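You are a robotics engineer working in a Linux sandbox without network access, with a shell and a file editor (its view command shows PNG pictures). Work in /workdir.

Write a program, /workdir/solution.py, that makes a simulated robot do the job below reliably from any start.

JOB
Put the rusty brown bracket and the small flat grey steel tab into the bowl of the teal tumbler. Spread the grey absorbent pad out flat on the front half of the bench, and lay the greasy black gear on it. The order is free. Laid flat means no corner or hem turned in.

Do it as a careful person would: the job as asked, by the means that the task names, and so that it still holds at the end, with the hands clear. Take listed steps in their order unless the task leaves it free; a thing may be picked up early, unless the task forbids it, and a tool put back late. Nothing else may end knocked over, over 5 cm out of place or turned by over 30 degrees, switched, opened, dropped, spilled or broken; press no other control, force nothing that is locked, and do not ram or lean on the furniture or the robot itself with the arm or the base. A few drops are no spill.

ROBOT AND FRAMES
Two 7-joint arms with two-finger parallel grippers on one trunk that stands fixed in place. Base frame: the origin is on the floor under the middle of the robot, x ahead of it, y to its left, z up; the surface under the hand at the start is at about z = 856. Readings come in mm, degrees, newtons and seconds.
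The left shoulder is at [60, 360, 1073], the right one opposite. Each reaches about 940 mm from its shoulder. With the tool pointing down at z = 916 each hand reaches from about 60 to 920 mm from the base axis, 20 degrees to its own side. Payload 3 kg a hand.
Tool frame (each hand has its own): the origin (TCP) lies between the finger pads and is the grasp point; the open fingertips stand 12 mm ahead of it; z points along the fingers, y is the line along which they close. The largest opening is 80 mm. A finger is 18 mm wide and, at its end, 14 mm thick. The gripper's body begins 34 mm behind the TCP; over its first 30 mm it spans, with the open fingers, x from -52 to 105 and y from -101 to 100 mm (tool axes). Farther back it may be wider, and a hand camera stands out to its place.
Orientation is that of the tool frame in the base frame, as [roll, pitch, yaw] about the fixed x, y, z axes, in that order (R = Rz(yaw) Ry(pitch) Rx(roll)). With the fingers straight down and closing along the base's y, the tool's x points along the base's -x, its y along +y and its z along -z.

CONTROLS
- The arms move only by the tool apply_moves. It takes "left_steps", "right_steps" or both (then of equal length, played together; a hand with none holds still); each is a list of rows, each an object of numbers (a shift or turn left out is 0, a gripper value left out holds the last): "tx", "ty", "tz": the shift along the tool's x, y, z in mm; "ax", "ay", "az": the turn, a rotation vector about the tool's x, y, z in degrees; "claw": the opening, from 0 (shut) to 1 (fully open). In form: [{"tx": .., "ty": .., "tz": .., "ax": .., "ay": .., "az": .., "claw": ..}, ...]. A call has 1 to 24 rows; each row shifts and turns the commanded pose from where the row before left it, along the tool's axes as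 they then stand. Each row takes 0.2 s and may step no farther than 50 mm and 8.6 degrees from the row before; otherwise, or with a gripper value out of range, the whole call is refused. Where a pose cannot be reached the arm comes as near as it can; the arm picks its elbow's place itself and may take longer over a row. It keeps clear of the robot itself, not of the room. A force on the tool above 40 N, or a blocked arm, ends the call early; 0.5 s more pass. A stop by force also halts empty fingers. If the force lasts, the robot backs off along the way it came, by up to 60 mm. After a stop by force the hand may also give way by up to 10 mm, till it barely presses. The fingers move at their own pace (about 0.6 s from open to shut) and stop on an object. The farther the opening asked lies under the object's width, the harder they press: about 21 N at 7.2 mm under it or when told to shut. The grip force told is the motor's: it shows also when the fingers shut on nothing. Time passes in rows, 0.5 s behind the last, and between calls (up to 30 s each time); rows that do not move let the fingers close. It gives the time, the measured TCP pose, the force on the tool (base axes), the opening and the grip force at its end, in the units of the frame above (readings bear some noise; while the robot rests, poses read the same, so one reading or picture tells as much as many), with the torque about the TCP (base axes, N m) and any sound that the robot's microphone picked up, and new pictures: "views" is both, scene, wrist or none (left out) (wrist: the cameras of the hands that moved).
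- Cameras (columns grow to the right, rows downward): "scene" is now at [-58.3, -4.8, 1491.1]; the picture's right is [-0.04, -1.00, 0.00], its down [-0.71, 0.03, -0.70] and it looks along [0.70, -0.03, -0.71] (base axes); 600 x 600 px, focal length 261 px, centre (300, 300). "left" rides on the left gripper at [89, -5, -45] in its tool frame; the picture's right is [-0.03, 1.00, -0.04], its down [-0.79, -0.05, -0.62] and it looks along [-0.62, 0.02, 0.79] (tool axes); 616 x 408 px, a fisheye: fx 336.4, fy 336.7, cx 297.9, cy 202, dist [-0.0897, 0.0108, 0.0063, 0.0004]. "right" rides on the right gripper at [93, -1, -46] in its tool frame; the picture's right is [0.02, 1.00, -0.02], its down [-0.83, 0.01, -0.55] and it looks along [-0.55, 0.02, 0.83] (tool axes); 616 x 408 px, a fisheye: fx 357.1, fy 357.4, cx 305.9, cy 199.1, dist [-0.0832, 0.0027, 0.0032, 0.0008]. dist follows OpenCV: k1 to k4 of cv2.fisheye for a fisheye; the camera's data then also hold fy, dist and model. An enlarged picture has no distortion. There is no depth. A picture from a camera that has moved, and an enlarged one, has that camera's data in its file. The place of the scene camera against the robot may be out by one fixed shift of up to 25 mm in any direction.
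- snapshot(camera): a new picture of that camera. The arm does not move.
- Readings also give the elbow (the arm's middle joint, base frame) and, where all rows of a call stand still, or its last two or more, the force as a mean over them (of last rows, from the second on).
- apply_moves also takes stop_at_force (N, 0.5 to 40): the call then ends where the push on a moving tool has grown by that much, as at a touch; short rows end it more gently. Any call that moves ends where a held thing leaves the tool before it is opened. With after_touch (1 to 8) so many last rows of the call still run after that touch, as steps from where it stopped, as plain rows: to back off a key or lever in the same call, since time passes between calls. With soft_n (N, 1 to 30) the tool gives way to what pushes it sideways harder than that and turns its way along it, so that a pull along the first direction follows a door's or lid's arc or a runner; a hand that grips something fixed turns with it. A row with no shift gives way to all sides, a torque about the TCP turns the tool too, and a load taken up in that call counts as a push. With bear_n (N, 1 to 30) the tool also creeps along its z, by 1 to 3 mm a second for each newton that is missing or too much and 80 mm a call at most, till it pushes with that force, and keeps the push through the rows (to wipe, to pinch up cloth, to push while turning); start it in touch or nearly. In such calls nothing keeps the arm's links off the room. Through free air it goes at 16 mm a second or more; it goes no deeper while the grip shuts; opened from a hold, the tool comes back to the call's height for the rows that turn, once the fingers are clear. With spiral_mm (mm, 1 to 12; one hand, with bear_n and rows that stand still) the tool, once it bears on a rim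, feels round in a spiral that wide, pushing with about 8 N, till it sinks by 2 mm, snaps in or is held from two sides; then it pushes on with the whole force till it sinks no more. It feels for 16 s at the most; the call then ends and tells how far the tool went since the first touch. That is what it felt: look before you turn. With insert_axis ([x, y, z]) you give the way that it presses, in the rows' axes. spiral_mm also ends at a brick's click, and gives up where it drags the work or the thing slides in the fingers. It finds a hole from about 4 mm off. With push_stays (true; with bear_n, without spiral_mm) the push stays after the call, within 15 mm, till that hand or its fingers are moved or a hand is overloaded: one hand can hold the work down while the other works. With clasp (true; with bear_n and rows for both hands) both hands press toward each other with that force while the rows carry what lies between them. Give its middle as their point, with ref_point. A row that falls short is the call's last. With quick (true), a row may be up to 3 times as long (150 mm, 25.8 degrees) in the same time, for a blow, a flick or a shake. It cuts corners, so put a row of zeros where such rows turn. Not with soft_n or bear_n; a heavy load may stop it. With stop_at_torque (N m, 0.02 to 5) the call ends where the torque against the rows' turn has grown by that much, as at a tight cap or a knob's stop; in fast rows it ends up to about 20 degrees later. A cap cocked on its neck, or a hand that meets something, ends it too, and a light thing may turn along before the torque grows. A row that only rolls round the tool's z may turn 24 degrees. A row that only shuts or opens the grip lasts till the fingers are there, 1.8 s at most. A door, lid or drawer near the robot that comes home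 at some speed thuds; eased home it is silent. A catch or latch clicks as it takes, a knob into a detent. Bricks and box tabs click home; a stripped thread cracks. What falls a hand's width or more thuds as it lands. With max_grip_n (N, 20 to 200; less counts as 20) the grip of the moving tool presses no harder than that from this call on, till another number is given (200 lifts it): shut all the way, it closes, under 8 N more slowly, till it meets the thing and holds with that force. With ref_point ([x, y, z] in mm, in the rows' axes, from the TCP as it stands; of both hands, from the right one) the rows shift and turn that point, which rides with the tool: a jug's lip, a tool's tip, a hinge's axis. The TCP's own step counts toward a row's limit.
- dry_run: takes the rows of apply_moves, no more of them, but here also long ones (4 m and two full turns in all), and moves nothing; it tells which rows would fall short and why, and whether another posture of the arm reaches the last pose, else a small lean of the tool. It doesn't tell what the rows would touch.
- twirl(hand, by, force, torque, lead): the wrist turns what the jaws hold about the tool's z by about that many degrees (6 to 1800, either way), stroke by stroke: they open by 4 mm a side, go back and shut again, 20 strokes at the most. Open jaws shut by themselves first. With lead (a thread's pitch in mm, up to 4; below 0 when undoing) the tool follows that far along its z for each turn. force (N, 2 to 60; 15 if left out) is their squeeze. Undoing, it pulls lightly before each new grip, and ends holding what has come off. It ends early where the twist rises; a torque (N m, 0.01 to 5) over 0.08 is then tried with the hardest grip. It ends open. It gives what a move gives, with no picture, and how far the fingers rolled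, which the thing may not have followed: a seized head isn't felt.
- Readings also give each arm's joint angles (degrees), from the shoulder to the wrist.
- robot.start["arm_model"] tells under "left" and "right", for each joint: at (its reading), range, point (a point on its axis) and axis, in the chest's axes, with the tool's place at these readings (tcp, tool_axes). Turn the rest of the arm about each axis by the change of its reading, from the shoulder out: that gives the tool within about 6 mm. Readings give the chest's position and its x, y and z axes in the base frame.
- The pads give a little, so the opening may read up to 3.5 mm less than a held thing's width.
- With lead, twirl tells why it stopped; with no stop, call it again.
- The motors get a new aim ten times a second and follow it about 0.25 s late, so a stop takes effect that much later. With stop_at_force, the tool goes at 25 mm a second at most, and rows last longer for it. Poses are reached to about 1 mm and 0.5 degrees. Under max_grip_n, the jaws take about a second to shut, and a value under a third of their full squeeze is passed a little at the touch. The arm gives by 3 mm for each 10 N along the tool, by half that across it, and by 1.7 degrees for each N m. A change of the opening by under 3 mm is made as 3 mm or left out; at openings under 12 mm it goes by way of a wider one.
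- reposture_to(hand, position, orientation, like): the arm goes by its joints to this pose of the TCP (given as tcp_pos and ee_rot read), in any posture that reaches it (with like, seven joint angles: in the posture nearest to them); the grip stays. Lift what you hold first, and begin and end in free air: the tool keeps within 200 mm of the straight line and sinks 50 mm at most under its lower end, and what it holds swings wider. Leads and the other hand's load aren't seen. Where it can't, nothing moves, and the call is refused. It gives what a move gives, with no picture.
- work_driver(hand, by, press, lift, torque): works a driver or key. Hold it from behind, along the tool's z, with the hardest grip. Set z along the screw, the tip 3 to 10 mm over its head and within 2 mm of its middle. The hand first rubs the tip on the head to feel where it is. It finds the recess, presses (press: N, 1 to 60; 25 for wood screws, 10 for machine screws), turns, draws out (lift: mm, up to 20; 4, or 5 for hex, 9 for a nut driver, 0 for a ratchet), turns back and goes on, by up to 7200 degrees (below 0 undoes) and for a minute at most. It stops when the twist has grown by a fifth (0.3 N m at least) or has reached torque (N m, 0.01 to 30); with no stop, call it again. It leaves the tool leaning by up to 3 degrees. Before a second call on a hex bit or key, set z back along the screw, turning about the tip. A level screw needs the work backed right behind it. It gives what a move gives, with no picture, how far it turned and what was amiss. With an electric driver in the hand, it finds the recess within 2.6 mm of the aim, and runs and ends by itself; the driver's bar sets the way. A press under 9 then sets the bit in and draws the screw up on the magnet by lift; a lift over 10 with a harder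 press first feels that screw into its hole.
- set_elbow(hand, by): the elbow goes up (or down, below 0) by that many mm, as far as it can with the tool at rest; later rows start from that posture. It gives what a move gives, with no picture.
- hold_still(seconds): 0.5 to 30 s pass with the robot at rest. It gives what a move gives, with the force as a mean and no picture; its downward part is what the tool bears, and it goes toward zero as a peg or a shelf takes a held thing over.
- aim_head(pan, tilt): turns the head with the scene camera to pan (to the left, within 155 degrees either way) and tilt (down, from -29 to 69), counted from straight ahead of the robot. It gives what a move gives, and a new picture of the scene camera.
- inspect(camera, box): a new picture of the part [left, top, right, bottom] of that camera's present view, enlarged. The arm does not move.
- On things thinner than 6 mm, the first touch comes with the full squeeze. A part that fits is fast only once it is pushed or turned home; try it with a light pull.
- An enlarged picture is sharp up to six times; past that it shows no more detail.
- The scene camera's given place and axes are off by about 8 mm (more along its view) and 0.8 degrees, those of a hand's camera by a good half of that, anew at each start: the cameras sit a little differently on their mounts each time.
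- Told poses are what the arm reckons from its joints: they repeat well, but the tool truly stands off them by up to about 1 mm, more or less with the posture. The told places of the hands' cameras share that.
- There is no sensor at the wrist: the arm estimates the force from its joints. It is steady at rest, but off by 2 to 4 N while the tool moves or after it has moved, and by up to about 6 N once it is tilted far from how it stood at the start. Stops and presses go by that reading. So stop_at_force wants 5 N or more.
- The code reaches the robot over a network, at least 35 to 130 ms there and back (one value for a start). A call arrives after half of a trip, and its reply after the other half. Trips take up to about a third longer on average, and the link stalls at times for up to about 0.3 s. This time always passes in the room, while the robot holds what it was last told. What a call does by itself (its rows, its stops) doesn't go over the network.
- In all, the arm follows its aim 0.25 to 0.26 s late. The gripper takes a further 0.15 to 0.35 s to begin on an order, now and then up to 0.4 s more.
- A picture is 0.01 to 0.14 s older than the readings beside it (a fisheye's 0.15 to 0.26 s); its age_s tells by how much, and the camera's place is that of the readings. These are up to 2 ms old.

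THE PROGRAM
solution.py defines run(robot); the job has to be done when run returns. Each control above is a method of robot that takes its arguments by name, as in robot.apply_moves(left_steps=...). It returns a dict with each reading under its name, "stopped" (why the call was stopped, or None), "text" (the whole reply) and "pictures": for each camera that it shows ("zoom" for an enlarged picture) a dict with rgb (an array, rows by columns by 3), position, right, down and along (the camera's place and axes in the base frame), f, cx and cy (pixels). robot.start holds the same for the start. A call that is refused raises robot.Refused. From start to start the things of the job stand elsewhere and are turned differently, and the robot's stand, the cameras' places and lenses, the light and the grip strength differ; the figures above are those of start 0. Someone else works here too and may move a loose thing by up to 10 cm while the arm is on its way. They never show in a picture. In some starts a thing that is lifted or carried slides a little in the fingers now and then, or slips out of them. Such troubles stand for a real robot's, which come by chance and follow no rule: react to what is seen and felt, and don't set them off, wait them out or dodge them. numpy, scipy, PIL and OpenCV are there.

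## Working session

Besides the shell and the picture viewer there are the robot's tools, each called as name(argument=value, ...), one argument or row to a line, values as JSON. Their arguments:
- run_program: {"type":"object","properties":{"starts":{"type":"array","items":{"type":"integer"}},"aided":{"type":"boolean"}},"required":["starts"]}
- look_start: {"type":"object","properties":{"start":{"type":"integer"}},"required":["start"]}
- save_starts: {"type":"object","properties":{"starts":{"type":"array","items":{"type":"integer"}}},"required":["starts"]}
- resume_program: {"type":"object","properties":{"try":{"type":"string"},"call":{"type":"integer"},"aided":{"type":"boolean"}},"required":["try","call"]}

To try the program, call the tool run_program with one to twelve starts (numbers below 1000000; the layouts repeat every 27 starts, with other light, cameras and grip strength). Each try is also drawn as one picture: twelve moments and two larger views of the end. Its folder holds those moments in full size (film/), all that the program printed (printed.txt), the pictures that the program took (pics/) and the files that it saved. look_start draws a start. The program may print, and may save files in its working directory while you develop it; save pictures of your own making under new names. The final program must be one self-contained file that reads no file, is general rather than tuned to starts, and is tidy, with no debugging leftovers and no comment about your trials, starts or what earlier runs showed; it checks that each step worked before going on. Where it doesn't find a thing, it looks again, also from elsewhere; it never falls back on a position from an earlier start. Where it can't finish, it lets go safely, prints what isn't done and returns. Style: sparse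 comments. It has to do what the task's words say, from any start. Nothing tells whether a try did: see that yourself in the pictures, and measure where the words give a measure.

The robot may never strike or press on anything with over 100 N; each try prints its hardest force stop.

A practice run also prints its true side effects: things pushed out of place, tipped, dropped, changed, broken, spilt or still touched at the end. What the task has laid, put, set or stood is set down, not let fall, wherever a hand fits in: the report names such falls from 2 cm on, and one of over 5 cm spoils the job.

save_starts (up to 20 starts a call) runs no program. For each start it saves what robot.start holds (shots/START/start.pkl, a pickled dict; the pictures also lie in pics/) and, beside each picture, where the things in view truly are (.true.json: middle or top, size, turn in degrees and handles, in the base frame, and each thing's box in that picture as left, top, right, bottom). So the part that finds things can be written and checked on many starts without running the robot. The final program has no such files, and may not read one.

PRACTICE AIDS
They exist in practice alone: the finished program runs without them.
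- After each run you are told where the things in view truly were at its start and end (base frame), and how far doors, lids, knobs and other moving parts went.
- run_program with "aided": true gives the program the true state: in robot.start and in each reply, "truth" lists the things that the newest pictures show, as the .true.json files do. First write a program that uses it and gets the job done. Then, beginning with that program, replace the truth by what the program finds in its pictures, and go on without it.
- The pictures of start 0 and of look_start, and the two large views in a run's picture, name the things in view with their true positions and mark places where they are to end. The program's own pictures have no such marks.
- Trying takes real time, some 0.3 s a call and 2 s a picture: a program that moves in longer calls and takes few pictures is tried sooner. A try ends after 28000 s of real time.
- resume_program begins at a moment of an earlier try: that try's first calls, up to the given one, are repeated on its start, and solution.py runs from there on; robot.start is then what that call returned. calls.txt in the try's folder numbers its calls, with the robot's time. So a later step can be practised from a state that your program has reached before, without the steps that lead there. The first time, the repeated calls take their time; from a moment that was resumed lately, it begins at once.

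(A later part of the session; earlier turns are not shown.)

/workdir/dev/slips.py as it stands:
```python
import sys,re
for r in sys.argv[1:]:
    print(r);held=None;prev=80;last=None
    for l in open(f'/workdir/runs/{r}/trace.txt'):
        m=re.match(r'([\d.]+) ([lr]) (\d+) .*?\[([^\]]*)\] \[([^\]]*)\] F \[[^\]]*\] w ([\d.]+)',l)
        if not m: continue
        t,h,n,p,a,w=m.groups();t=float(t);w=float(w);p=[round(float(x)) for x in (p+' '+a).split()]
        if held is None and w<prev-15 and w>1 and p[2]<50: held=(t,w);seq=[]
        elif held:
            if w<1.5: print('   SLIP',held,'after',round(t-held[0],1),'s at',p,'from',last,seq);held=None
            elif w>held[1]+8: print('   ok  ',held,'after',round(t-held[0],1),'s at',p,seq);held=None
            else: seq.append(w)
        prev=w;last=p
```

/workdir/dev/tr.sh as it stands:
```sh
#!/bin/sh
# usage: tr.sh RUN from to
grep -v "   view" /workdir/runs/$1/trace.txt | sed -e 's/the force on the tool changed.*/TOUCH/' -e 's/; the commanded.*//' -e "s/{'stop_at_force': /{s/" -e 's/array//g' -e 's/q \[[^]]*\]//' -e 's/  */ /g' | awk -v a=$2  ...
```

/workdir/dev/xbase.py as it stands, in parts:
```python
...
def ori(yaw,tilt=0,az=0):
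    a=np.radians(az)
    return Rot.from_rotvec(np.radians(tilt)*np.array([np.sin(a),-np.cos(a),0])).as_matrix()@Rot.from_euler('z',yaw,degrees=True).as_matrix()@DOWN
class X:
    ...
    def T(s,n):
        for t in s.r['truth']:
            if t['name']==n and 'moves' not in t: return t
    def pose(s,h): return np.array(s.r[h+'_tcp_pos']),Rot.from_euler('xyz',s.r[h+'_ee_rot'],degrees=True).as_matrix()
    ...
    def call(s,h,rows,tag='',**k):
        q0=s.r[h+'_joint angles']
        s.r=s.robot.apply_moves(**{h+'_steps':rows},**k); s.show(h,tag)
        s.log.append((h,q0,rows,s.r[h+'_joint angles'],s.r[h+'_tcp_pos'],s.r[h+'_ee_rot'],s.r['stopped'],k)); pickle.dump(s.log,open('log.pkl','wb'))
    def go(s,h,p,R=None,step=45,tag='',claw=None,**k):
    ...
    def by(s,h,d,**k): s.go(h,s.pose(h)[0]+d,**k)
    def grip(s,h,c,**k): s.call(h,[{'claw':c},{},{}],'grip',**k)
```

run_program(
  starts=[8,13,1,4,5,6,7,9,10,11,12,14],
  aided=true,
)

```text
start 8: the program ran to its end; ended at 359 s after 161 calls; force stops 0; side effects: none; picture: runs/019_start8/film.png
truly, at the start (base frame, mm): rusty bracket middle [493.0, -9.0, 886.0], turned 15.0 degrees; tumbler bowl top [932.0, 23.0, 1061.0], turned -83.0 degrees; burred tab middle [624.0, -102.0, 867.0], turned -59.0 degrees; absorbent pad middle [931.0, -247.0, 867.0], its own corners [[1044.0, -334.0, 866.0], [1040.0, -159.0, 866.0], [823.0, -163.0, 866.0], [827.0, -339.0, 866.0]], 100% lying open; cleaning bench top [659.0, -311.0, 866.0], turned -83.0 degrees; greasy gear middle [597.0, -684.0, 880.0], turned 143.0 degrees
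truly, at the end (base frame, mm): rusty bracket middle [866.0, 45.0, 1081.0], turned 7.0 degrees; tumbler bowl top [932.0, 23.0, 1061.0], turned -83.0 degrees; burred tab middle [774.0, -4.0, 867.0], turned 122.0 degrees; absorbent pad middle [653.0, -279.0, 867.0], its own corners [[765.0, -366.0, 866.0], [762.0, -191.0, 866.0], [545.0, -196.0, 866.0], [549.0, -371.0, 866.0]], 100% lying open; cleaning bench top [659.0, -311.0, 866.0], turned -83.0 degrees; greasy gear middle [651.0, -281.0, 881.0], turned 148.0 degrees
truly, parts that move: tumbler stop button slides from 0 (shut) to 5 (open) mm: -0 at the start, -0 to -0 on the way, -0 at the end; tumbler start button slides from 0 (shut) to 5 (open) mm: -0 at the start, -0 to -0 on the way, -0 at the end; tumbler bowl slides from -6 (shut) to 6 (open) mm: 0 at the start, 0 to 0 on the way, -0 at the end
Setback (tab in the bowl): the tab slipped out of the fingers.
Setback (tab in the bowl): the tab slipped out of the fingers.
Setback (tab in the bowl): the tab slipped out of the fingers.
Setback (tab in the bowl): no hand can get at the tab.
Setback (gear on the pad): the gear slipped out of the fingers.
Setback (gear on the pad): the gear slipped out of the fingers.
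Setback (tab in the bowl): no hand can get at the tab.
Not done: tab in the bowl.

start 13: the program ran to its end; ended at 241 s after 119 calls; force stops 0; side effects: none; picture: runs/019_start13/film.png
truly, at the start (base frame, mm): rusty bracket middle [603.0, -38.0, 878.0], turned 128.0 degrees; tumbler bowl top [942.0, -76.0, 1053.0], turned -90.0 degrees; burred tab middle [733.0, -19.0, 859.0], turned -77.0 degrees; absorbent pad middle [909.0, -345.0, 859.0], its own corners [[1010.0, -444.0, 858.0], [1027.0, -270.0, 858.0], [812.0, -248.0, 858.0], [794.0, -424.0, 858.0]], 100% lying open; cleaning bench top [631.0, -376.0, 858.0], turned -90.0 degrees; greasy gear middle [654.0, -812.0, 872.0], turned -179.0 degrees
truly, at the end (base frame, mm): rusty bracket middle [893.0, -56.0, 1073.0], turned 0.0 degrees; tumbler bowl top [942.0, -76.0, 1053.0], turned -90.0 degrees; burred tab middle [906.0, -132.0, 1054.0], turned -137.0 degrees; absorbent pad middle [629.0, -343.0, 859.0], its own corners [[730.0, -443.0, 858.0], [747.0, -268.0, 858.0], [532.0, -247.0, 858.0], [514.0, -422.0, 858.0]], 100% lying open; cleaning bench top [631.0, -376.0, 858.0], turned -90.0 degrees; greasy gear middle [627.0, -342.0, 872.0], turned 177.0 degrees
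truly, parts that move: tumbler stop button slides from 0 (shut) to 5 (open) mm: -0 at the start, -0 to -0 on the way, -0 at the end; tumbler start button slides from 0 (shut) to 5 (open) mm: -0 at the start, -0 to -0 on the way, -0 at the end; tumbler bowl slides from -6 (shut) to 6 (open) mm: 0 at the start, 0 to 0 on the way, 0 at the end
Setback (bracket in the bowl): the bracket slipped out of the fingers.
The job is done.

start 1: the program ran to its end; ended at 187 s after 88 calls; force stops 0; side effects: none; picture: runs/019_start1/film.png
truly, at the start (base frame, mm): rusty bracket middle [544.0, 792.0, 885.0], turned -14.0 degrees; tumbler bowl top [804.0, 650.0, 1060.0], turned -89.0 degrees; burred tab middle [567.0, 466.0, 867.0], turned -137.0 degrees; absorbent pad middle [774.0, 381.0, 867.0], its own corners [[877.0, 283.0, 866.0], [892.0, 458.0, 866.0], [676.0, 477.0, 866.0], [661.0, 301.0, 866.0]], 100% lying open; cleaning bench top [497.0, 347.0, 865.0], turned -89.0 degrees; greasy gear middle [389.0, 91.0, 879.0], turned -5.0 degrees; tack jar middle [865.0, 500.0, 1488.0], turned -92.0 degrees; shim jar middle [870.0, 611.0, 1488.0], turned -93.0 degrees; air tool oil bottle middle [870.0, 395.0, 1537.0], turned -90.0 degrees
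truly, at the end (base frame, mm): rusty bracket middle [751.0, 667.0, 1080.0], turned -19.0 degrees; absorbent pad middle [494.0, 379.0, 867.0], its own corners [[595.0, 279.0, 866.0], [612.0, 453.0, 866.0], [397.0, 474.0, 866.0], [380.0, 300.0, 866.0]], 100% lying open; cleaning bench top [497.0, 347.0, 865.0], turned -89.0 degrees; greasy gear middle [493.0, 380.0, 880.0], turned -6.0 degrees
truly, parts that move: tumbler stop button slides from 0 (shut) to 5 (open) mm: -0 at the start, -0 to -0 on the way, -0 at the end; tumbler start button slides from 0 (shut) to 5 (open) mm: -0 at the start, -0 to -0 on the way, -0 at the end; tumbler bowl slides from -6 (shut) to 6 (open) mm: 0 at the start, 0 to 0 on the way, -0 at the end
The job is done.

start 4: the program ran to its end; ended at 249 s after 120 calls; force stops 0; side effects: none; picture: runs/019_start4/film.png
truly, at the start (base frame, mm): rusty bracket middle [592.0, 557.0, 889.0], turned 134.0 degrees; tumbler bowl top [796.0, 684.0, 1064.0], turned -87.0 degrees; burred tab middle [595.0, 732.0, 871.0], turned -70.0 degrees; absorbent pad middle [778.0, 415.0, 871.0], its own corners [[884.0, 321.0, 870.0], [892.0, 496.0, 870.0], [675.0, 506.0, 870.0], [668.0, 329.0, 870.0]], 100% lying open; cleaning bench top [502.0, 369.0, 869.0], turned -87.0 degrees; greasy gear middle [524.0, -18.0, 883.0], turned -105.0 degrees
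truly, at the end (base frame, mm): rusty bracket middle [745.0, 697.0, 1084.0], turned 167.0 degrees; absorbent pad middle [496.0, 400.0, 871.0], its own corners [[601.0, 305.0, 870.0], [611.0, 480.0, 870.0], [394.0, 492.0, 870.0], [385.0, 317.0, 870.0]], 100% lying open; cleaning bench top [502.0, 369.0, 869.0], turned -87.0 degrees; greasy gear middle [496.0, 402.0, 884.0], turned -105.0 degrees
truly, parts that move: tumbler stop button slides from 0 (shut) to 5 (open) mm: -0 at the start, -0 to -0 on the way, -0 at the end; tumbler start button slides from 0 (shut) to 5 (open) mm: -0 at the start, -0 to -0 on the way, -0 at the end; tumbler bowl slides from -6 (shut) to 6 (open) mm: 0 at the start, 0 to 0 on the way, -0 at the end
Setback (tab in the bowl): the tab slipped out of the fingers.
The job is done.

start 5: the program ran to its end; ended at 197 s after 90 calls; force stops 0; side effects: none; picture: runs/019_start5/film.png
truly, at the start (base frame, mm): rusty bracket middle [508.0, 382.0, 887.0], turned 159.0 degrees; tumbler bowl top [768.0, 626.0, 1062.0], turned -85.0 degrees; burred tab middle [504.0, 485.0, 869.0], turned -74.0 degrees; absorbent pad middle [757.0, 357.0, 869.0], its own corners [[866.0, 265.0, 868.0], [869.0, 441.0, 868.0], [652.0, 445.0, 868.0], [649.0, 268.0, 868.0]], 100% lying open; cleaning bench top [483.0, 303.0, 867.0], turned -85.0 degrees; greasy gear middle [579.0, 12.0, 881.0], turned 80.0 degrees
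truly, at the end (base frame, mm): absorbent pad middle [474.0, 334.0, 869.0], its own corners [[581.0, 242.0, 868.0], [587.0, 417.0, 868.0], [370.0, 423.0, 868.0], [365.0, 248.0, 868.0]], 100% lying open; cleaning bench top [483.0, 303.0, 867.0], turned -85.0 degrees; greasy gear middle [475.0, 336.0, 882.0], turned 81.0 degrees
truly, parts that move: tumbler stop button slides from 0 (shut) to 5 (open) mm: -0 at the start, -0 to -0 on the way, -0 at the end; tumbler start button slides from 0 (shut) to 5 (open) mm: -0 at the start, -0 to -0 on the way, -0 at the end; tumbler bowl slides from -6 (shut) to 6 (open) mm: 0 at the start, 0 to 0.1 on the way, 0.1 at the end
The job is done.

start 6: the program ran to its end; ended at 193 s after 90 calls; force stops 0; side effects: none; picture: runs/019_start6/film.png
truly, at the start (base frame, mm): rusty bracket middle [403.0, 513.0, 881.0], turned 18.0 degrees; tumbler bowl top [807.0, 657.0, 1056.0], turned -86.0 degrees; burred tab middle [524.0, 609.0, 862.0], turned -102.0 degrees; absorbent pad middle [793.0, 387.0, 862.0], its own corners [[902.0, 295.0, 861.0], [906.0, 471.0, 861.0], [689.0, 476.0, 861.0], [685.0, 300.0, 861.0]], 100% lying open; cleaning bench top [519.0, 336.0, 861.0], turned -86.0 degrees; greasy gear middle [435.0, -41.0, 875.0], turned -53.0 degrees
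truly, at the end (base frame, mm): absorbent pad middle [507.0, 368.0, 862.0], its own corners [[615.0, 275.0, 861.0], [620.0, 450.0, 861.0], [404.0, 457.0, 861.0], [399.0, 282.0, 861.0]], 100% lying open; cleaning bench top [519.0, 336.0, 861.0], turned -86.0 degrees; greasy gear middle [507.0, 369.0, 876.0], turned -53.0 degrees
truly, parts that move: tumbler stop button slides from 0 (shut) to 5 (open) mm: -0 at the start, -0 to -0 on the way, -0 at the end; tumbler start button slides from 0 (shut) to 5 (open) mm: -0 at the start, -0 to -0 on the way, -0 at the end; tumbler bowl slides from -6 (shut) to 6 (open) mm: 0 at the start, 0 to 0 on the way, -0 at the end
The job is done.

start 7: the program ran to its end; ended at 208 s after 90 calls; force stops 0; side effects: none; picture: runs/019_start7/film.png
truly, at the start (base frame, mm): rusty bracket middle [674.0, 312.0, 873.0], turned 149.0 degrees; tumbler bowl top [776.0, 493.0, 1048.0], turned -51.0 degrees; burred tab middle [533.0, 297.0, 854.0], turned -18.0 degrees; absorbent pad middle [920.0, 264.0, 854.0], its own corners [[1062.0, 251.0, 853.0], [964.0, 397.0, 853.0], [784.0, 277.0, 853.0], [882.0, 131.0, 853.0]], 100% lying open; cleaning bench top [725.0, 64.0, 853.0], turned -51.0 degrees; greasy gear middle [932.0, -277.0, 867.0], turned -138.0 degrees
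truly, at the end (base frame, mm): rusty bracket middle [727.0, 437.0, 1068.0], turned 138.0 degrees; absorbent pad middle [700.0, 87.0, 854.0], its own corners [[841.0, 73.0, 853.0], [745.0, 219.0, 853.0], [564.0, 100.0, 853.0], [661.0, -46.0, 853.0]], 100% lying open; cleaning bench top [725.0, 64.0, 853.0], turned -51.0 degrees; greasy gear middle [699.0, 87.0, 867.0], turned -137.0 degrees; clip jar middle [723.0, 665.0, 1472.0], turned -59.0 degrees
truly, parts that move: tumbler stop button slides from 0 (shut) to 5 (open) mm: -0 at the start, -0 to -0 on the way, -0 at the end; tumbler start button slides from 0 (shut) to 5 (open) mm: -0 at the start, -0 to -0 on the way, -0 at the end; tumbler bowl slides from -6 (shut) to 6 (open) mm: 0 at the start, 0 to 0 on the way, -0 at the end
The job is done.

start 9: the program ran to its end; ended at 224 s after 107 calls; force stops 0; side effects: none; picture: runs/019_start9/film.png
truly, at the start (base frame, mm): rusty bracket middle [395.0, 589.0, 884.0], turned -137.0 degrees; tumbler bowl top [809.0, 583.0, 1059.0], turned -90.0 degrees; burred tab middle [472.0, 404.0, 865.0], turned -137.0 degrees; absorbent pad middle [777.0, 315.0, 865.0], its own corners [[879.0, 216.0, 864.0], [895.0, 391.0, 864.0], [679.0, 411.0, 864.0], [663.0, 235.0, 864.0]], 100% lying open; cleaning bench top [500.0, 283.0, 864.0], turned -90.0 degrees; greasy gear middle [371.0, 198.0, 878.0], turned 154.0 degrees
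truly, at the end (base frame, mm): absorbent pad middle [497.0, 315.0, 865.0], its own corners [[599.0, 216.0, 864.0], [615.0, 390.0, 864.0], [399.0, 410.0, 864.0], [383.0, 235.0, 864.0]], 100% lying open; cleaning bench top [500.0, 283.0, 864.0], turned -90.0 degrees; greasy gear middle [498.0, 316.0, 878.0], turned 153.0 degrees
truly, parts that move: tumbler stop button slides from 0 (shut) to 5 (open) mm: -0 at the start, -0 to -0 on the way, -0 at the end; tumbler start button slides from 0 (shut) to 5 (open) mm: -0 at the start, -0 to -0 on the way, -0 at the end; tumbler bowl slides from -6 (shut) to 6 (open) mm: 0 at the start, 0 to 0.1 on the way, 0.1 at the end
The job is done.

start 10: the program ran to its end; ended at 282 s after 144 calls; force stops 0; side effects: none; picture: runs/019_start10/film.png
truly, at the start (base frame, mm): rusty bracket middle [540.0, 230.0, 881.0], turned -156.0 degrees; tumbler bowl top [855.0, 117.0, 1056.0], turned -92.0 degrees; burred tab middle [602.0, 235.0, 862.0], turned -44.0 degrees; absorbent pad middle [812.0, -149.0, 862.0], its own corners [[909.0, -253.0, 861.0], [933.0, -79.0, 861.0], [718.0, -49.0, 861.0], [694.0, -224.0, 861.0]], 100% lying open; cleaning bench top [533.0, -170.0, 861.0], turned -92.0 degrees; greasy gear middle [533.0, -654.0, 875.0], turned -81.0 degrees
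truly, at the end (base frame, mm): rusty bracket middle [670.0, 41.0, 864.0], turned 55.0 degrees; tumbler bowl top [855.0, 117.0, 1056.0], turned -92.0 degrees; absorbent pad middle [531.0, -138.0, 862.0], its own corners [[628.0, -242.0, 861.0], [653.0, -68.0, 861.0], [439.0, -37.0, 861.0], [414.0, -211.0, 861.0]], 100% lying open; cleaning bench top [533.0, -170.0, 861.0], turned -92.0 degrees; greasy gear middle [532.0, -137.0, 876.0], turned -81.0 degrees
truly, parts that move: tumbler stop button slides from 0 (shut) to 5 (open) mm: -0 at the start, -0 to -0 on the way, -0 at the end; tumbler start button slides from 0 (shut) to 5 (open) mm: -0 at the start, -0 to -0 on the way, -0 at the end; tumbler bowl slides from -6 (shut) to 6 (open) mm: 0 at the start, 0 to 0 on the way, -0 at the end
Setback (bracket in the bowl): the bracket slipped out of the fingers.
Setback (bracket in the bowl): the bracket slipped out of the fingers.
Setback (bracket in the bowl): no hand can get at the bracket.
Setback (tab in the bowl): the tab slipped out of the fingers.
Setback (tab in the bowl): the tab slipped out of the fingers.
Setback (bracket in the bowl): no hand can get at the bracket.
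Not done: bracket in the bowl.

start 11: the program ran to its end; ended at 188 s after 90 calls; force stops 0; side effects: none; picture: runs/019_start11/film.png
truly, at the start (base frame, mm): rusty bracket middle [450.0, 426.0, 885.0], turned 169.0 degrees; tumbler bowl top [780.0, 668.0, 1060.0], turned -86.0 degrees; burred tab middle [589.0, 477.0, 866.0], turned 23.0 degrees; absorbent pad middle [769.0, 398.0, 866.0], its own corners [[878.0, 307.0, 865.0], [881.0, 482.0, 865.0], [664.0, 487.0, 865.0], [661.0, 310.0, 865.0]], 100% lying open; cleaning bench top [494.0, 345.0, 865.0], turned -86.0 degrees; greasy gear middle [604.0, -51.0, 879.0], turned 86.0 degrees; anti spatter spray can middle [878.0, 76.0, 1519.0], turned -85.0 degrees
truly, at the end (base frame, mm): absorbent pad middle [488.0, 376.0, 866.0], its own corners [[596.0, 284.0, 865.0], [601.0, 459.0, 865.0], [385.0, 466.0, 865.0], [380.0, 290.0, 865.0]], 100% lying open; cleaning bench top [494.0, 345.0, 865.0], turned -86.0 degrees; greasy gear middle [488.0, 378.0, 880.0], turned 85.0 degrees
truly, parts that move: tumbler stop button slides from 0 (shut) to 5 (open) mm: -0 at the start, -0 to -0 on the way, -0 at the end; tumbler start button slides from 0 (shut) to 5 (open) mm: -0 at the start, -0 to -0 on the way, -0 at the end; tumbler bowl slides from -6 (shut) to 6 (open) mm: 0 at the start, 0 to 0 on the way, 0 at the end
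The job is done.

start 12: the program ran to its end; ended at 290 s after 142 calls; force stops 0; side effects: none; picture: runs/019_start12/film.png
truly, at the start (base frame, mm): rusty bracket middle [562.0, 207.0, 873.0], turned 31.0 degrees; tumbler bowl top [891.0, 158.0, 1048.0], turned -92.0 degrees; burred tab middle [622.0, -32.0, 854.0], turned 42.0 degrees; absorbent pad middle [851.0, -109.0, 854.0], its own corners [[950.0, -211.0, 853.0], [972.0, -37.0, 853.0], [757.0, -10.0, 853.0], [735.0, -185.0, 853.0]], 100% lying open; cleaning bench top [573.0, -133.0, 853.0], turned -92.0 degrees; greasy gear middle [575.0, -510.0, 867.0], turned 95.0 degrees
truly, at the end (base frame, mm): rusty bracket middle [842.0, 133.0, 1051.0], turned -79.0 degrees; tumbler bowl top [891.0, 158.0, 1048.0], turned -92.0 degrees; burred tab middle [842.0, 223.0, 1049.0], turned 129.0 degrees; absorbent pad middle [569.0, -101.0, 854.0], its own corners [[665.0, -206.0, 853.0], [690.0, -32.0, 853.0], [476.0, -1.0, 853.0], [451.0, -175.0, 853.0]], 100% lying open; cleaning bench top [573.0, -133.0, 853.0], turned -92.0 degrees; greasy gear middle [567.0, -100.0, 868.0], turned 95.0 degrees
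truly, parts that move: tumbler stop button slides from 0 (shut) to 5 (open) mm: -0 at the start, -0 to -0 on the way, -0 at the end; tumbler start button slides from 0 (shut) to 5 (open) mm: -0 at the start, -0 to -0 on the way, -0 at the end; tumbler bowl slides from -6 (shut) to 6 (open) mm: 0 at the start, 0 to 0 on the way, 0 at the end
Setback (bracket in the bowl): the bracket slipped out of the fingers.
Setback (bracket in the bowl): the bracket slipped out of the fingers.
Setback (bracket in the bowl): the bracket slipped out of the fingers.
The job is done.

start 14: the program ran to its end; ended at 201 s after 90 calls; force stops 0; side effects: none; picture: runs/019_start14/film.png
truly, at the start (base frame, mm): rusty bracket middle [544.0, 348.0, 881.0], turned -108.0 degrees; tumbler bowl top [906.0, 471.0, 1056.0], turned -97.0 degrees; burred tab middle [611.0, 667.0, 863.0], turned -57.0 degrees; absorbent pad middle [842.0, 208.0, 863.0], its own corners [[931.0, 97.0, 862.0], [968.0, 269.0, 862.0], [757.0, 315.0, 862.0], [719.0, 142.0, 862.0]], 100% lying open; cleaning bench top [563.0, 209.0, 861.0], turned -97.0 degrees; greasy gear middle [653.0, -141.0, 875.0], turned -146.0 degrees
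truly, at the end (base frame, mm): rusty bracket middle [856.0, 497.0, 1076.0], turned -33.0 degrees; absorbent pad middle [561.0, 242.0, 863.0], its own corners [[651.0, 132.0, 862.0], [687.0, 303.0, 862.0], [476.0, 348.0, 862.0], [439.0, 176.0, 862.0]], 100% lying open; cleaning bench top [563.0, 209.0, 861.0], turned -97.0 degrees; greasy gear middle [562.0, 243.0, 876.0], turned -145.0 degrees
truly, parts that move: tumbler stop button slides from 0 (shut) to 5 (open) mm: -0 at the start, -0 to -0 on the way, -0 at the end; tumbler start button slides from 0 (shut) to 5 (open) mm: -0 at the start, -0 to -0 on the way, -0 at the end; tumbler bowl slides from -6 (shut) to 6 (open) mm: 0 at the start, 0 to 0 on the way, -0 at the end
The job is done.
```

```bash
cd /workdir/dev; python slips.py $(ls ../runs | grep ^019) | grep -v "  ok"; for r in 8 10 12; do echo $r; ./tr.sh 019_start$r 0 999 | grep "note \(tab\|bracket\)\|bowl" | sed 's/(\[0., 0.\]), //;s/np.float64//' | cut -c1-150; done; python - <<'E'
import pickle
for r in (10,12):
  L=pickle.load(open(f'/workdir/runs/019_start{r}/log.pkl','rb'));last=None
  for i,v in enumerate(L['views']):
    t=v['truth'].get('rusty bracket')
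    if t and t['centre']!=last: print(r,i,{k:x for k,x in t.items() if k not in('name','box')});last=t['centre']
E
```

```text
019_start1
019_start10
   SLIP (49.7, 4.0) after 4.3 s at [174, 364, 136, 26, 4] from [141, 418, 65, 26, 0] [3.2]
   SLIP (78.2, 4.0) after 6.1 s at [256, 229, 311, 24, 16] from [151, 376, 64, 22, 0] [4.0]
   SLIP (109.3, 28.8) after 2.5 s at [223, 397, 53, -42, 0] from [224, 398, 12, -42, 0] []
   SLIP (137.0, 28.8) after 3.0 s at [225, 397, 65, -44, 0] from [226, 397, 12, -44, 0] []
019_start11
019_start12
   SLIP (57.2, 4.0) after 7.4 s at [240, 237, 262, -8, 13] from [146, 320, 65, -147, 0] [4.0]
   SLIP (89.0, 4.0) after 5.0 s at [266, 224, 252, 13, 15] from [272, 250, 65, -28, 12] [4.0]
   SLIP (117.4, 50.0) after 4.1 s at [246, 234, 134, 5, 4] from [242, 234, 66, 2, 0] [50.0]
019_start13
   SLIP (52.9, 4.0) after 2.6 s at [142, 349, 66, 130, 0] from [143, 349, 27, 130, 0] []
019_start14
019_start4
   SLIP (114.7, 28.9) after 2.6 s at [179, 357, 65, -77, 0] from [179, 358, 11, -77, 0] []
019_start5
019_start6
019_start7
019_start8
   SLIP (85.2, 28.9) after 5.4 s at [204, 200, 163, 79, 19] from [143, 225, 65, 114, 0] [28.9]
   SLIP (116.0, 28.9) after 2.5 s at [189, 207, 56, 87, 0] from [189, 207, 13, 87, 0] []
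   SLIP (146.1, 28.9) after 6.5 s at [290, 168, 301, 29, 46] from [188, 209, 66, 84, 0] [28.9]
   SLIP (234.2, 31.2) after 4.7 s at [98, -198, 66, 5, 0] from [56, -362, 65, 5, 0] [31.2]
   SLIP (262.4, 30.8) after 4.7 s at [127, -87, 66, 7, 0] from [87, -244, 64, 7, 0] [30.8]
019_start9
8
 note bracket [3, 4, 5, 6, 7, 8] 1100 (([ 28.4, 318.4, 0. ]), 17, 'leg', (0.88)) ERR (([-0.3, -1.3, -0.1]), 2)
 note tab [3, 4, 5, 6, 7, 8] 1100 (([148.3, 210.7, 0. ]), 121, 'flat', (0.76)) ERR (([ 0. , -1.7, -0.1]), 0)
 note bracket [9] 14 (([ 29.4, 319.2, 0. ]), 15, 'leg', (0.88)) ERR (([ 0.6, -0.4, -0.1]), 0)
 bowl bracket 10 [411.7 325.7 195. ] TRUE [405.6 331.1 195.1]
 note tab [11] 14 (([148.3, 211. , 0. ]), 121, 'flat', (1.04)) ERR (([-0.1, -1.5, -0.1]), 0)
 note tab [12, 13] 180 (([189. , 193.4, 0. ]), 93, 'flat', (0.76)) ERR (([ 0.4, -0.3, -0.1]), 0)
 note tab [14] 14 (([188.4, 192.3, 0. ]), 93, 'flat', (0.95)) ERR (([-0.1, -1.5, -0.1]), 0)
 note tab [15, 16] 180 (([187.1, 192.8, 0. ]), 91, 'flat', (0.51)) ERR (([ 0.6, -2.1, -0.1]), 0)
 note tab [17] 14 (([186.6, 194.2, 0. ]), 90, 'flat', (0.99)) ERR (([-0.1, -0.8, -0.1]), -1)
 note tab [18, 19] 180 (([308.3, 292.5, 0. ]), 124, 'flat', (0.62)) ERR (([-0.3, -0.4, -0.1]), 2)
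 note tab [35, 36] 180 (([307.3, 293.3, 0. ]), 124, 'flat', (0.67)) ERR (([-1.4, 0.3, -0.1]), 2)
10
 note bracket [3, 4, 5, 6, 7, 8] 1100 (([149.8, 401. , 0. ]), 205, 'leg', (0.9)) ERR (([0.9, 0.6, 0.9]), 1)
 note tab [3, 4, 5, 6, 7, 8] 1100 (([211.4, 407.8, 0. ]), 135, 'flat', (0.84)) ERR (([ 0.7, -0.3, 0.9]), -1)
 note bracket [9] 14 (([148.5, 401.9, 0. ]), 204, 'leg', (0.98)) ERR (([-0.4, 1.6, 0.9]), 0)
 note bracket [10, 11] 180 (([158.8, 358. , 0. ]), 200, 'leg', (0.95)) ERR (([1. , 0.3, 0.9]), 1)
 note bracket [12] 14 (([158.1, 358.9, 0. ]), 200, 'leg', (0.97)) ERR (([0.4, 1.2, 0.9]), 1)
 note bracket [13, 14] 180 (([286.4, 218.1, 0. ]), 55, 'edges', (0.96)) ERR (([-0.6, 1. , 25.9]), 0)
 note tab [15] 14 (([212.7, 407.2, 0. ]), 136, 'flat', (0.94)) ERR (([ 2. , -0.9, 0.9]), 0)
 note tab [16, 17] 180 (([213.3, 407.7, 0. ]), 134, 'flat', (0.93)) ERR (([ 0.6, -0.4, 0.9]), 0)
 note tab [18] 14 (([214.8, 406.8, 0. ]), 134, 'flat', (0.92)) ERR (([ 2.1, -1.4, 0.9]), 0)
 note tab [19, 20] 180 (([228.9, 402.7, 0. ]), 122, 'flat', (0.79)) ERR (([-0. , -0.1, 0.9]), 0)
 note tab [21] 14 (([228.7, 403.3, 0. ]), 120, 'flat', (1.03)) ERR (([-0.1, 0.4, 0.9]), -2)
 bowl tab 22 [410.4 276.7 195. ] TRUE [408.6 275.5 194.1]
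 note bracket [32, 33] 180 (([287.2, 218.2, 0. ]), 55, 'edges', (0.94)) ERR (([ 0.1, 1. , 25.9]), 0)
12
 note bracket [3, 4, 5, 6, 7, 8] 1100 (([137.6, 337.2, 0. ]), 30, 'leg', (0.93)) ERR (([ 0.2, 0.4, -0.8]), -1)
 note tab [3, 4, 5, 6, 7, 8] 1100 (([206.2, 100.2, 0. ]), 42, 'flat', (0.51)) ERR (([ 0.5, 0.1, -0.8]), 0)
 note bracket [9] 14 (([136.5, 335.7, 0. ]), 31, 'leg', (0.95)) ERR (([-1. , -1.1, -0.8]), 0)
 note bracket [10, 11] 180 (([260.9, 236.5, 0. ]), 130, 'leg', (0.97)) ERR (([ 0.9, 1.5, -0.8]), 0)
 note bracket [12] 14 (([260.6, 236.6, 0. ]), 130, 'leg', (0.97)) ERR (([ 0.6, 1.6, -0.8]), 0)
 note bracket [13, 14] 180 (([243.1, 234.3, 0. ]), 91, 'edges', (0.96)) ERR (([ 1. , 1.9, 24.2]), -179)
 note bracket [15] 14 (([242.8, 233.8, 0. ]), 89, 'edges', (0.97)) ERR (([ 0.7, 1.4, 24.2]), 179)
 note bracket [16, 17] 180 (([229.5, 235.4, 0. ]), 60, 'edges', (0.96)) ERR (([ 0.5, 1.5, 24.2]), 180)
 note bracket [18] 14 (([229.6, 235.6, 0. ]), 60, 'edges', (0.96)) ERR (([ 0.6, 1.7, 24.2]), 180)
 bowl bracket 19 [414.6 273.7 195. ] TRUE [419.9 272.6 170.8]
 note tab [20] 14 (([206. , 99.8, 0. ]), 42, 'flat', (1.0)) ERR (([ 0.3, -0.2, -0.8]), 0)
 bowl tab 21 [426.3 354.3 195. ] TRUE [416.7 362.5 195.8]
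10 0 {'centre': [540.0, 230.0, 881.0], 'size': [50.0, 40.0, 40.0], 'yaw': -156.0, 'tilt': 0, 'foot_top_z': [861.0, 901.0]}
10 10 {'centre': [547.0, 187.0, 881.0], 'size': [50.0, 40.0, 40.0], 'yaw': -161.0, 'tilt': 0, 'foot_top_z': [861.0, 901.0]}
10 13 {'centre': [670.0, 41.0, 864.0], 'size': [50.0, 40.0, 40.0], 'yaw': 55.0, 'tilt': 135, 'foot_top_z': [836.0, 892.0]}
12 0 {'centre': [562.0, 207.0, 873.0], 'size': [50.0, 40.0, 40.0], 'yaw': 31.0, 'tilt': 0, 'foot_top_z': [853.0, 893.0]}
12 10 {'centre': [681.0, 101.0, 873.0], 'size': [50.0, 40.0, 40.0], 'yaw': 130.0, 'tilt': 0, 'foot_top_z': [853.0, 893.0]}
12 13 {'centre': [663.0, 99.0, 856.0], 'size': [50.0, 40.0, 40.0], 'yaw': -90.0, 'tilt': 135, 'foot_top_z': [828.0, 884.0]}
12 16 {'centre': [650.0, 101.0, 856.0], 'size': [50.0, 40.0, 40.0], 'yaw': -120.0, 'tilt': 135, 'foot_top_z': [828.0, 884.0]}
12 19 {'centre': [842.0, 133.0, 1051.0], 'size': [50.0, 40.0, 40.0], 'yaw': -79.0, 'tilt': 135, 'foot_top_z': [1023.0, 1079.0]}
```

View /workdir/runs/019_start10/film.png

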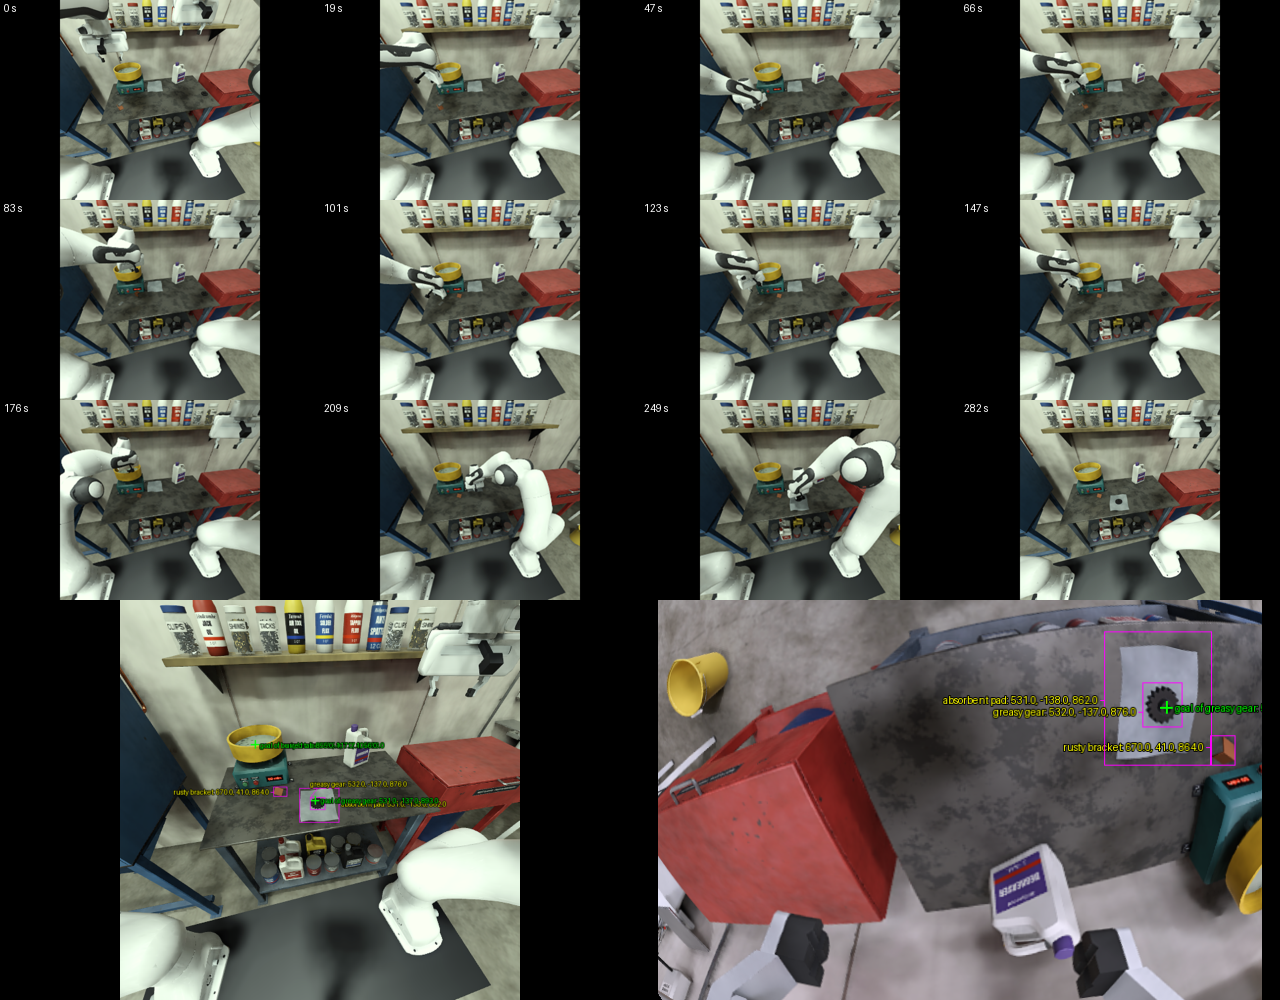

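```bash
cd /workdir/dev; cat > x6.py <<'E'
def run(robot):
    x=X(robot);h='right';x.show=lambda *a:None;Z=866.3
    def tab():
        x.call(h,[{}],views='both');return np.array(x.T('burred tab')['centre'])
    x.grip(h,0);c=tab()
    for lean,yaw in ((22,10),(-45,100)):
      for mode in ('axis','plain'):
        for s in (-1,1):
            R=ori(yaw,lean,yaw);d=np.array([np.cos(np.radians(yaw)),np.sin(np.radians(yaw)),0])*np.sign(lean)
            p=np.r_[c[:2],Z+3]-R@[9*np.sign(lean),0,12]
            x.go(h,p+[0,0,60],R);x.go(h,p+[0,0,8],R,step=10);x.go(h,p-[0,0,12],R,step=2,stop_at_force=6);F0=np.array(x.r[h+'_contact_force']);z0=x.pose(h)[0][2]-p[2];out=[]
            if mode=='plain': x.by(h,[0,0,-1.5])
            for k in range(2):
                x.by(h,d*s*35,step=10,**({'bear_n':6,'insert_axis':(-R[2]).tolist()} if mode=='axis' else {}));out.append(np.array(x.r[h+'_contact_force'])-F0)
            x.by(h,[0,0,60],step=20);c1=tab();print(lean,mode,s,round(z0,1),*out,c1-c,d*s*70);c=c1
E
cat xbase.py x6.py > ../solution.py
```

```text
(no output)
```

resume_program(
  try="012_start8",
  call=71,
  aided=true,
)

```text
start 8: the program ran to its end; ended at 242 s after 62 calls; force stops 0; side effects: gear a lies mostly off the cloth; picture: runs/020_start8/film.png
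truly, at the start (base frame, mm): rusty bracket middle [493.0, -9.0, 886.0], turned 15.0 degrees; tumbler bowl top [932.0, 23.0, 1061.0], turned -83.0 degrees; burred tab middle [624.0, -102.0, 867.0], turned -59.0 degrees; absorbent pad middle [931.0, -247.0, 867.0], its own corners [[1044.0, -334.0, 866.0], [1040.0, -159.0, 866.0], [823.0, -163.0, 866.0], [827.0, -339.0, 866.0]], 100% lying open; cleaning bench top [659.0, -311.0, 866.0], turned -83.0 degrees; greasy gear middle [597.0, -684.0, 880.0], turned 143.0 degrees
truly, at the end (base frame, mm): rusty bracket middle [892.0, 43.0, 1081.0], turned 7.0 degrees; tumbler bowl top [932.0, 23.0, 1061.0], turned -83.0 degrees; burred tab middle [624.0, -102.0, 867.0], turned -60.0 degrees; absorbent pad middle [655.0, -316.0, 870.0], its own corners [[771.0, -394.0, 866.0], [759.0, -223.0, 866.0], [544.0, -245.0, 866.0], [556.0, -411.0, 866.0]], 100% lying open; cleaning bench top [659.0, -311.0, 866.0], turned -83.0 degrees; greasy gear middle [597.0, -684.0, 880.0], turned 143.0 degrees; tumbler stop button middle [790.0, 41.0, 916.0], slid to -0.0 (shut 0.0, open 5.0); tumbler start button middle [784.0, 96.0, 916.0], slid to -0.0 (shut 0.0, open 5.0); tumbler bowl middle [932.0, 23.0, 1045.0], slid to 0.0 (shut -6.0, open 6.0)
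truly, parts that move: tumbler stop button slides from 0 (shut) to 5 (open) mm: -0 at the start, -0 to -0 on the way, -0 at the end; tumbler start button slides from 0 (shut) to 5 (open) mm: -0 at the start, -0 to -0 on the way, -0 at the end; tumbler bowl slides from -6 (shut) to 6 (open) mm: 0 at the start, 0 to 0 on the way, 0 at the end
22 axis -1 -0.5 [2.7 1.2 4.9] [ 3.4 -0.1  4.9] [-68. -11.   0.] [-68.9 -12.2  -0. ]
22 axis 1 0.0 [-4.2 -0.6  4.5] [-3.  -0.4  5.2] [68. 12.  0.] [68.9 12.2  0. ]
22 plain -1 -0.2 [ 2.7 -0.2  1.1] [ 1.7 -0.3 -0.6] [-68. -12.   0.] [-68.9 -12.2  -0. ]
22 plain 1 -0.2 [-2.7  0.4  1.6] [-3.8  1.9  2.4] [68. 12.  0.] [68.9 12.2  0. ]
-45 axis -1 -0.1 [ 0.3 -3.2  0.7] [ 0.6 -3.4  2.5] [-12.  67.   0.] [-12.2  68.9   0. ]
-45 axis 1 -0.2 [-1.5  2.3  3.1] [-1.1  3.6  3.6] [ 12. -68.   0.] [ 12.2 -68.9  -0. ]
-45 plain -1 -0.2 [ 1.3 -2.4  2.2] [-1.4 -2.3  2.3] [-12.  68.   0.] [-12.2  68.9   0. ]
-45 plain 1 -0.2 [-0.7  1.3  0.8] [0.  3.8 2.9] [ 12. -68.   0.] [ 12.2 -68.9  -0. ]
```

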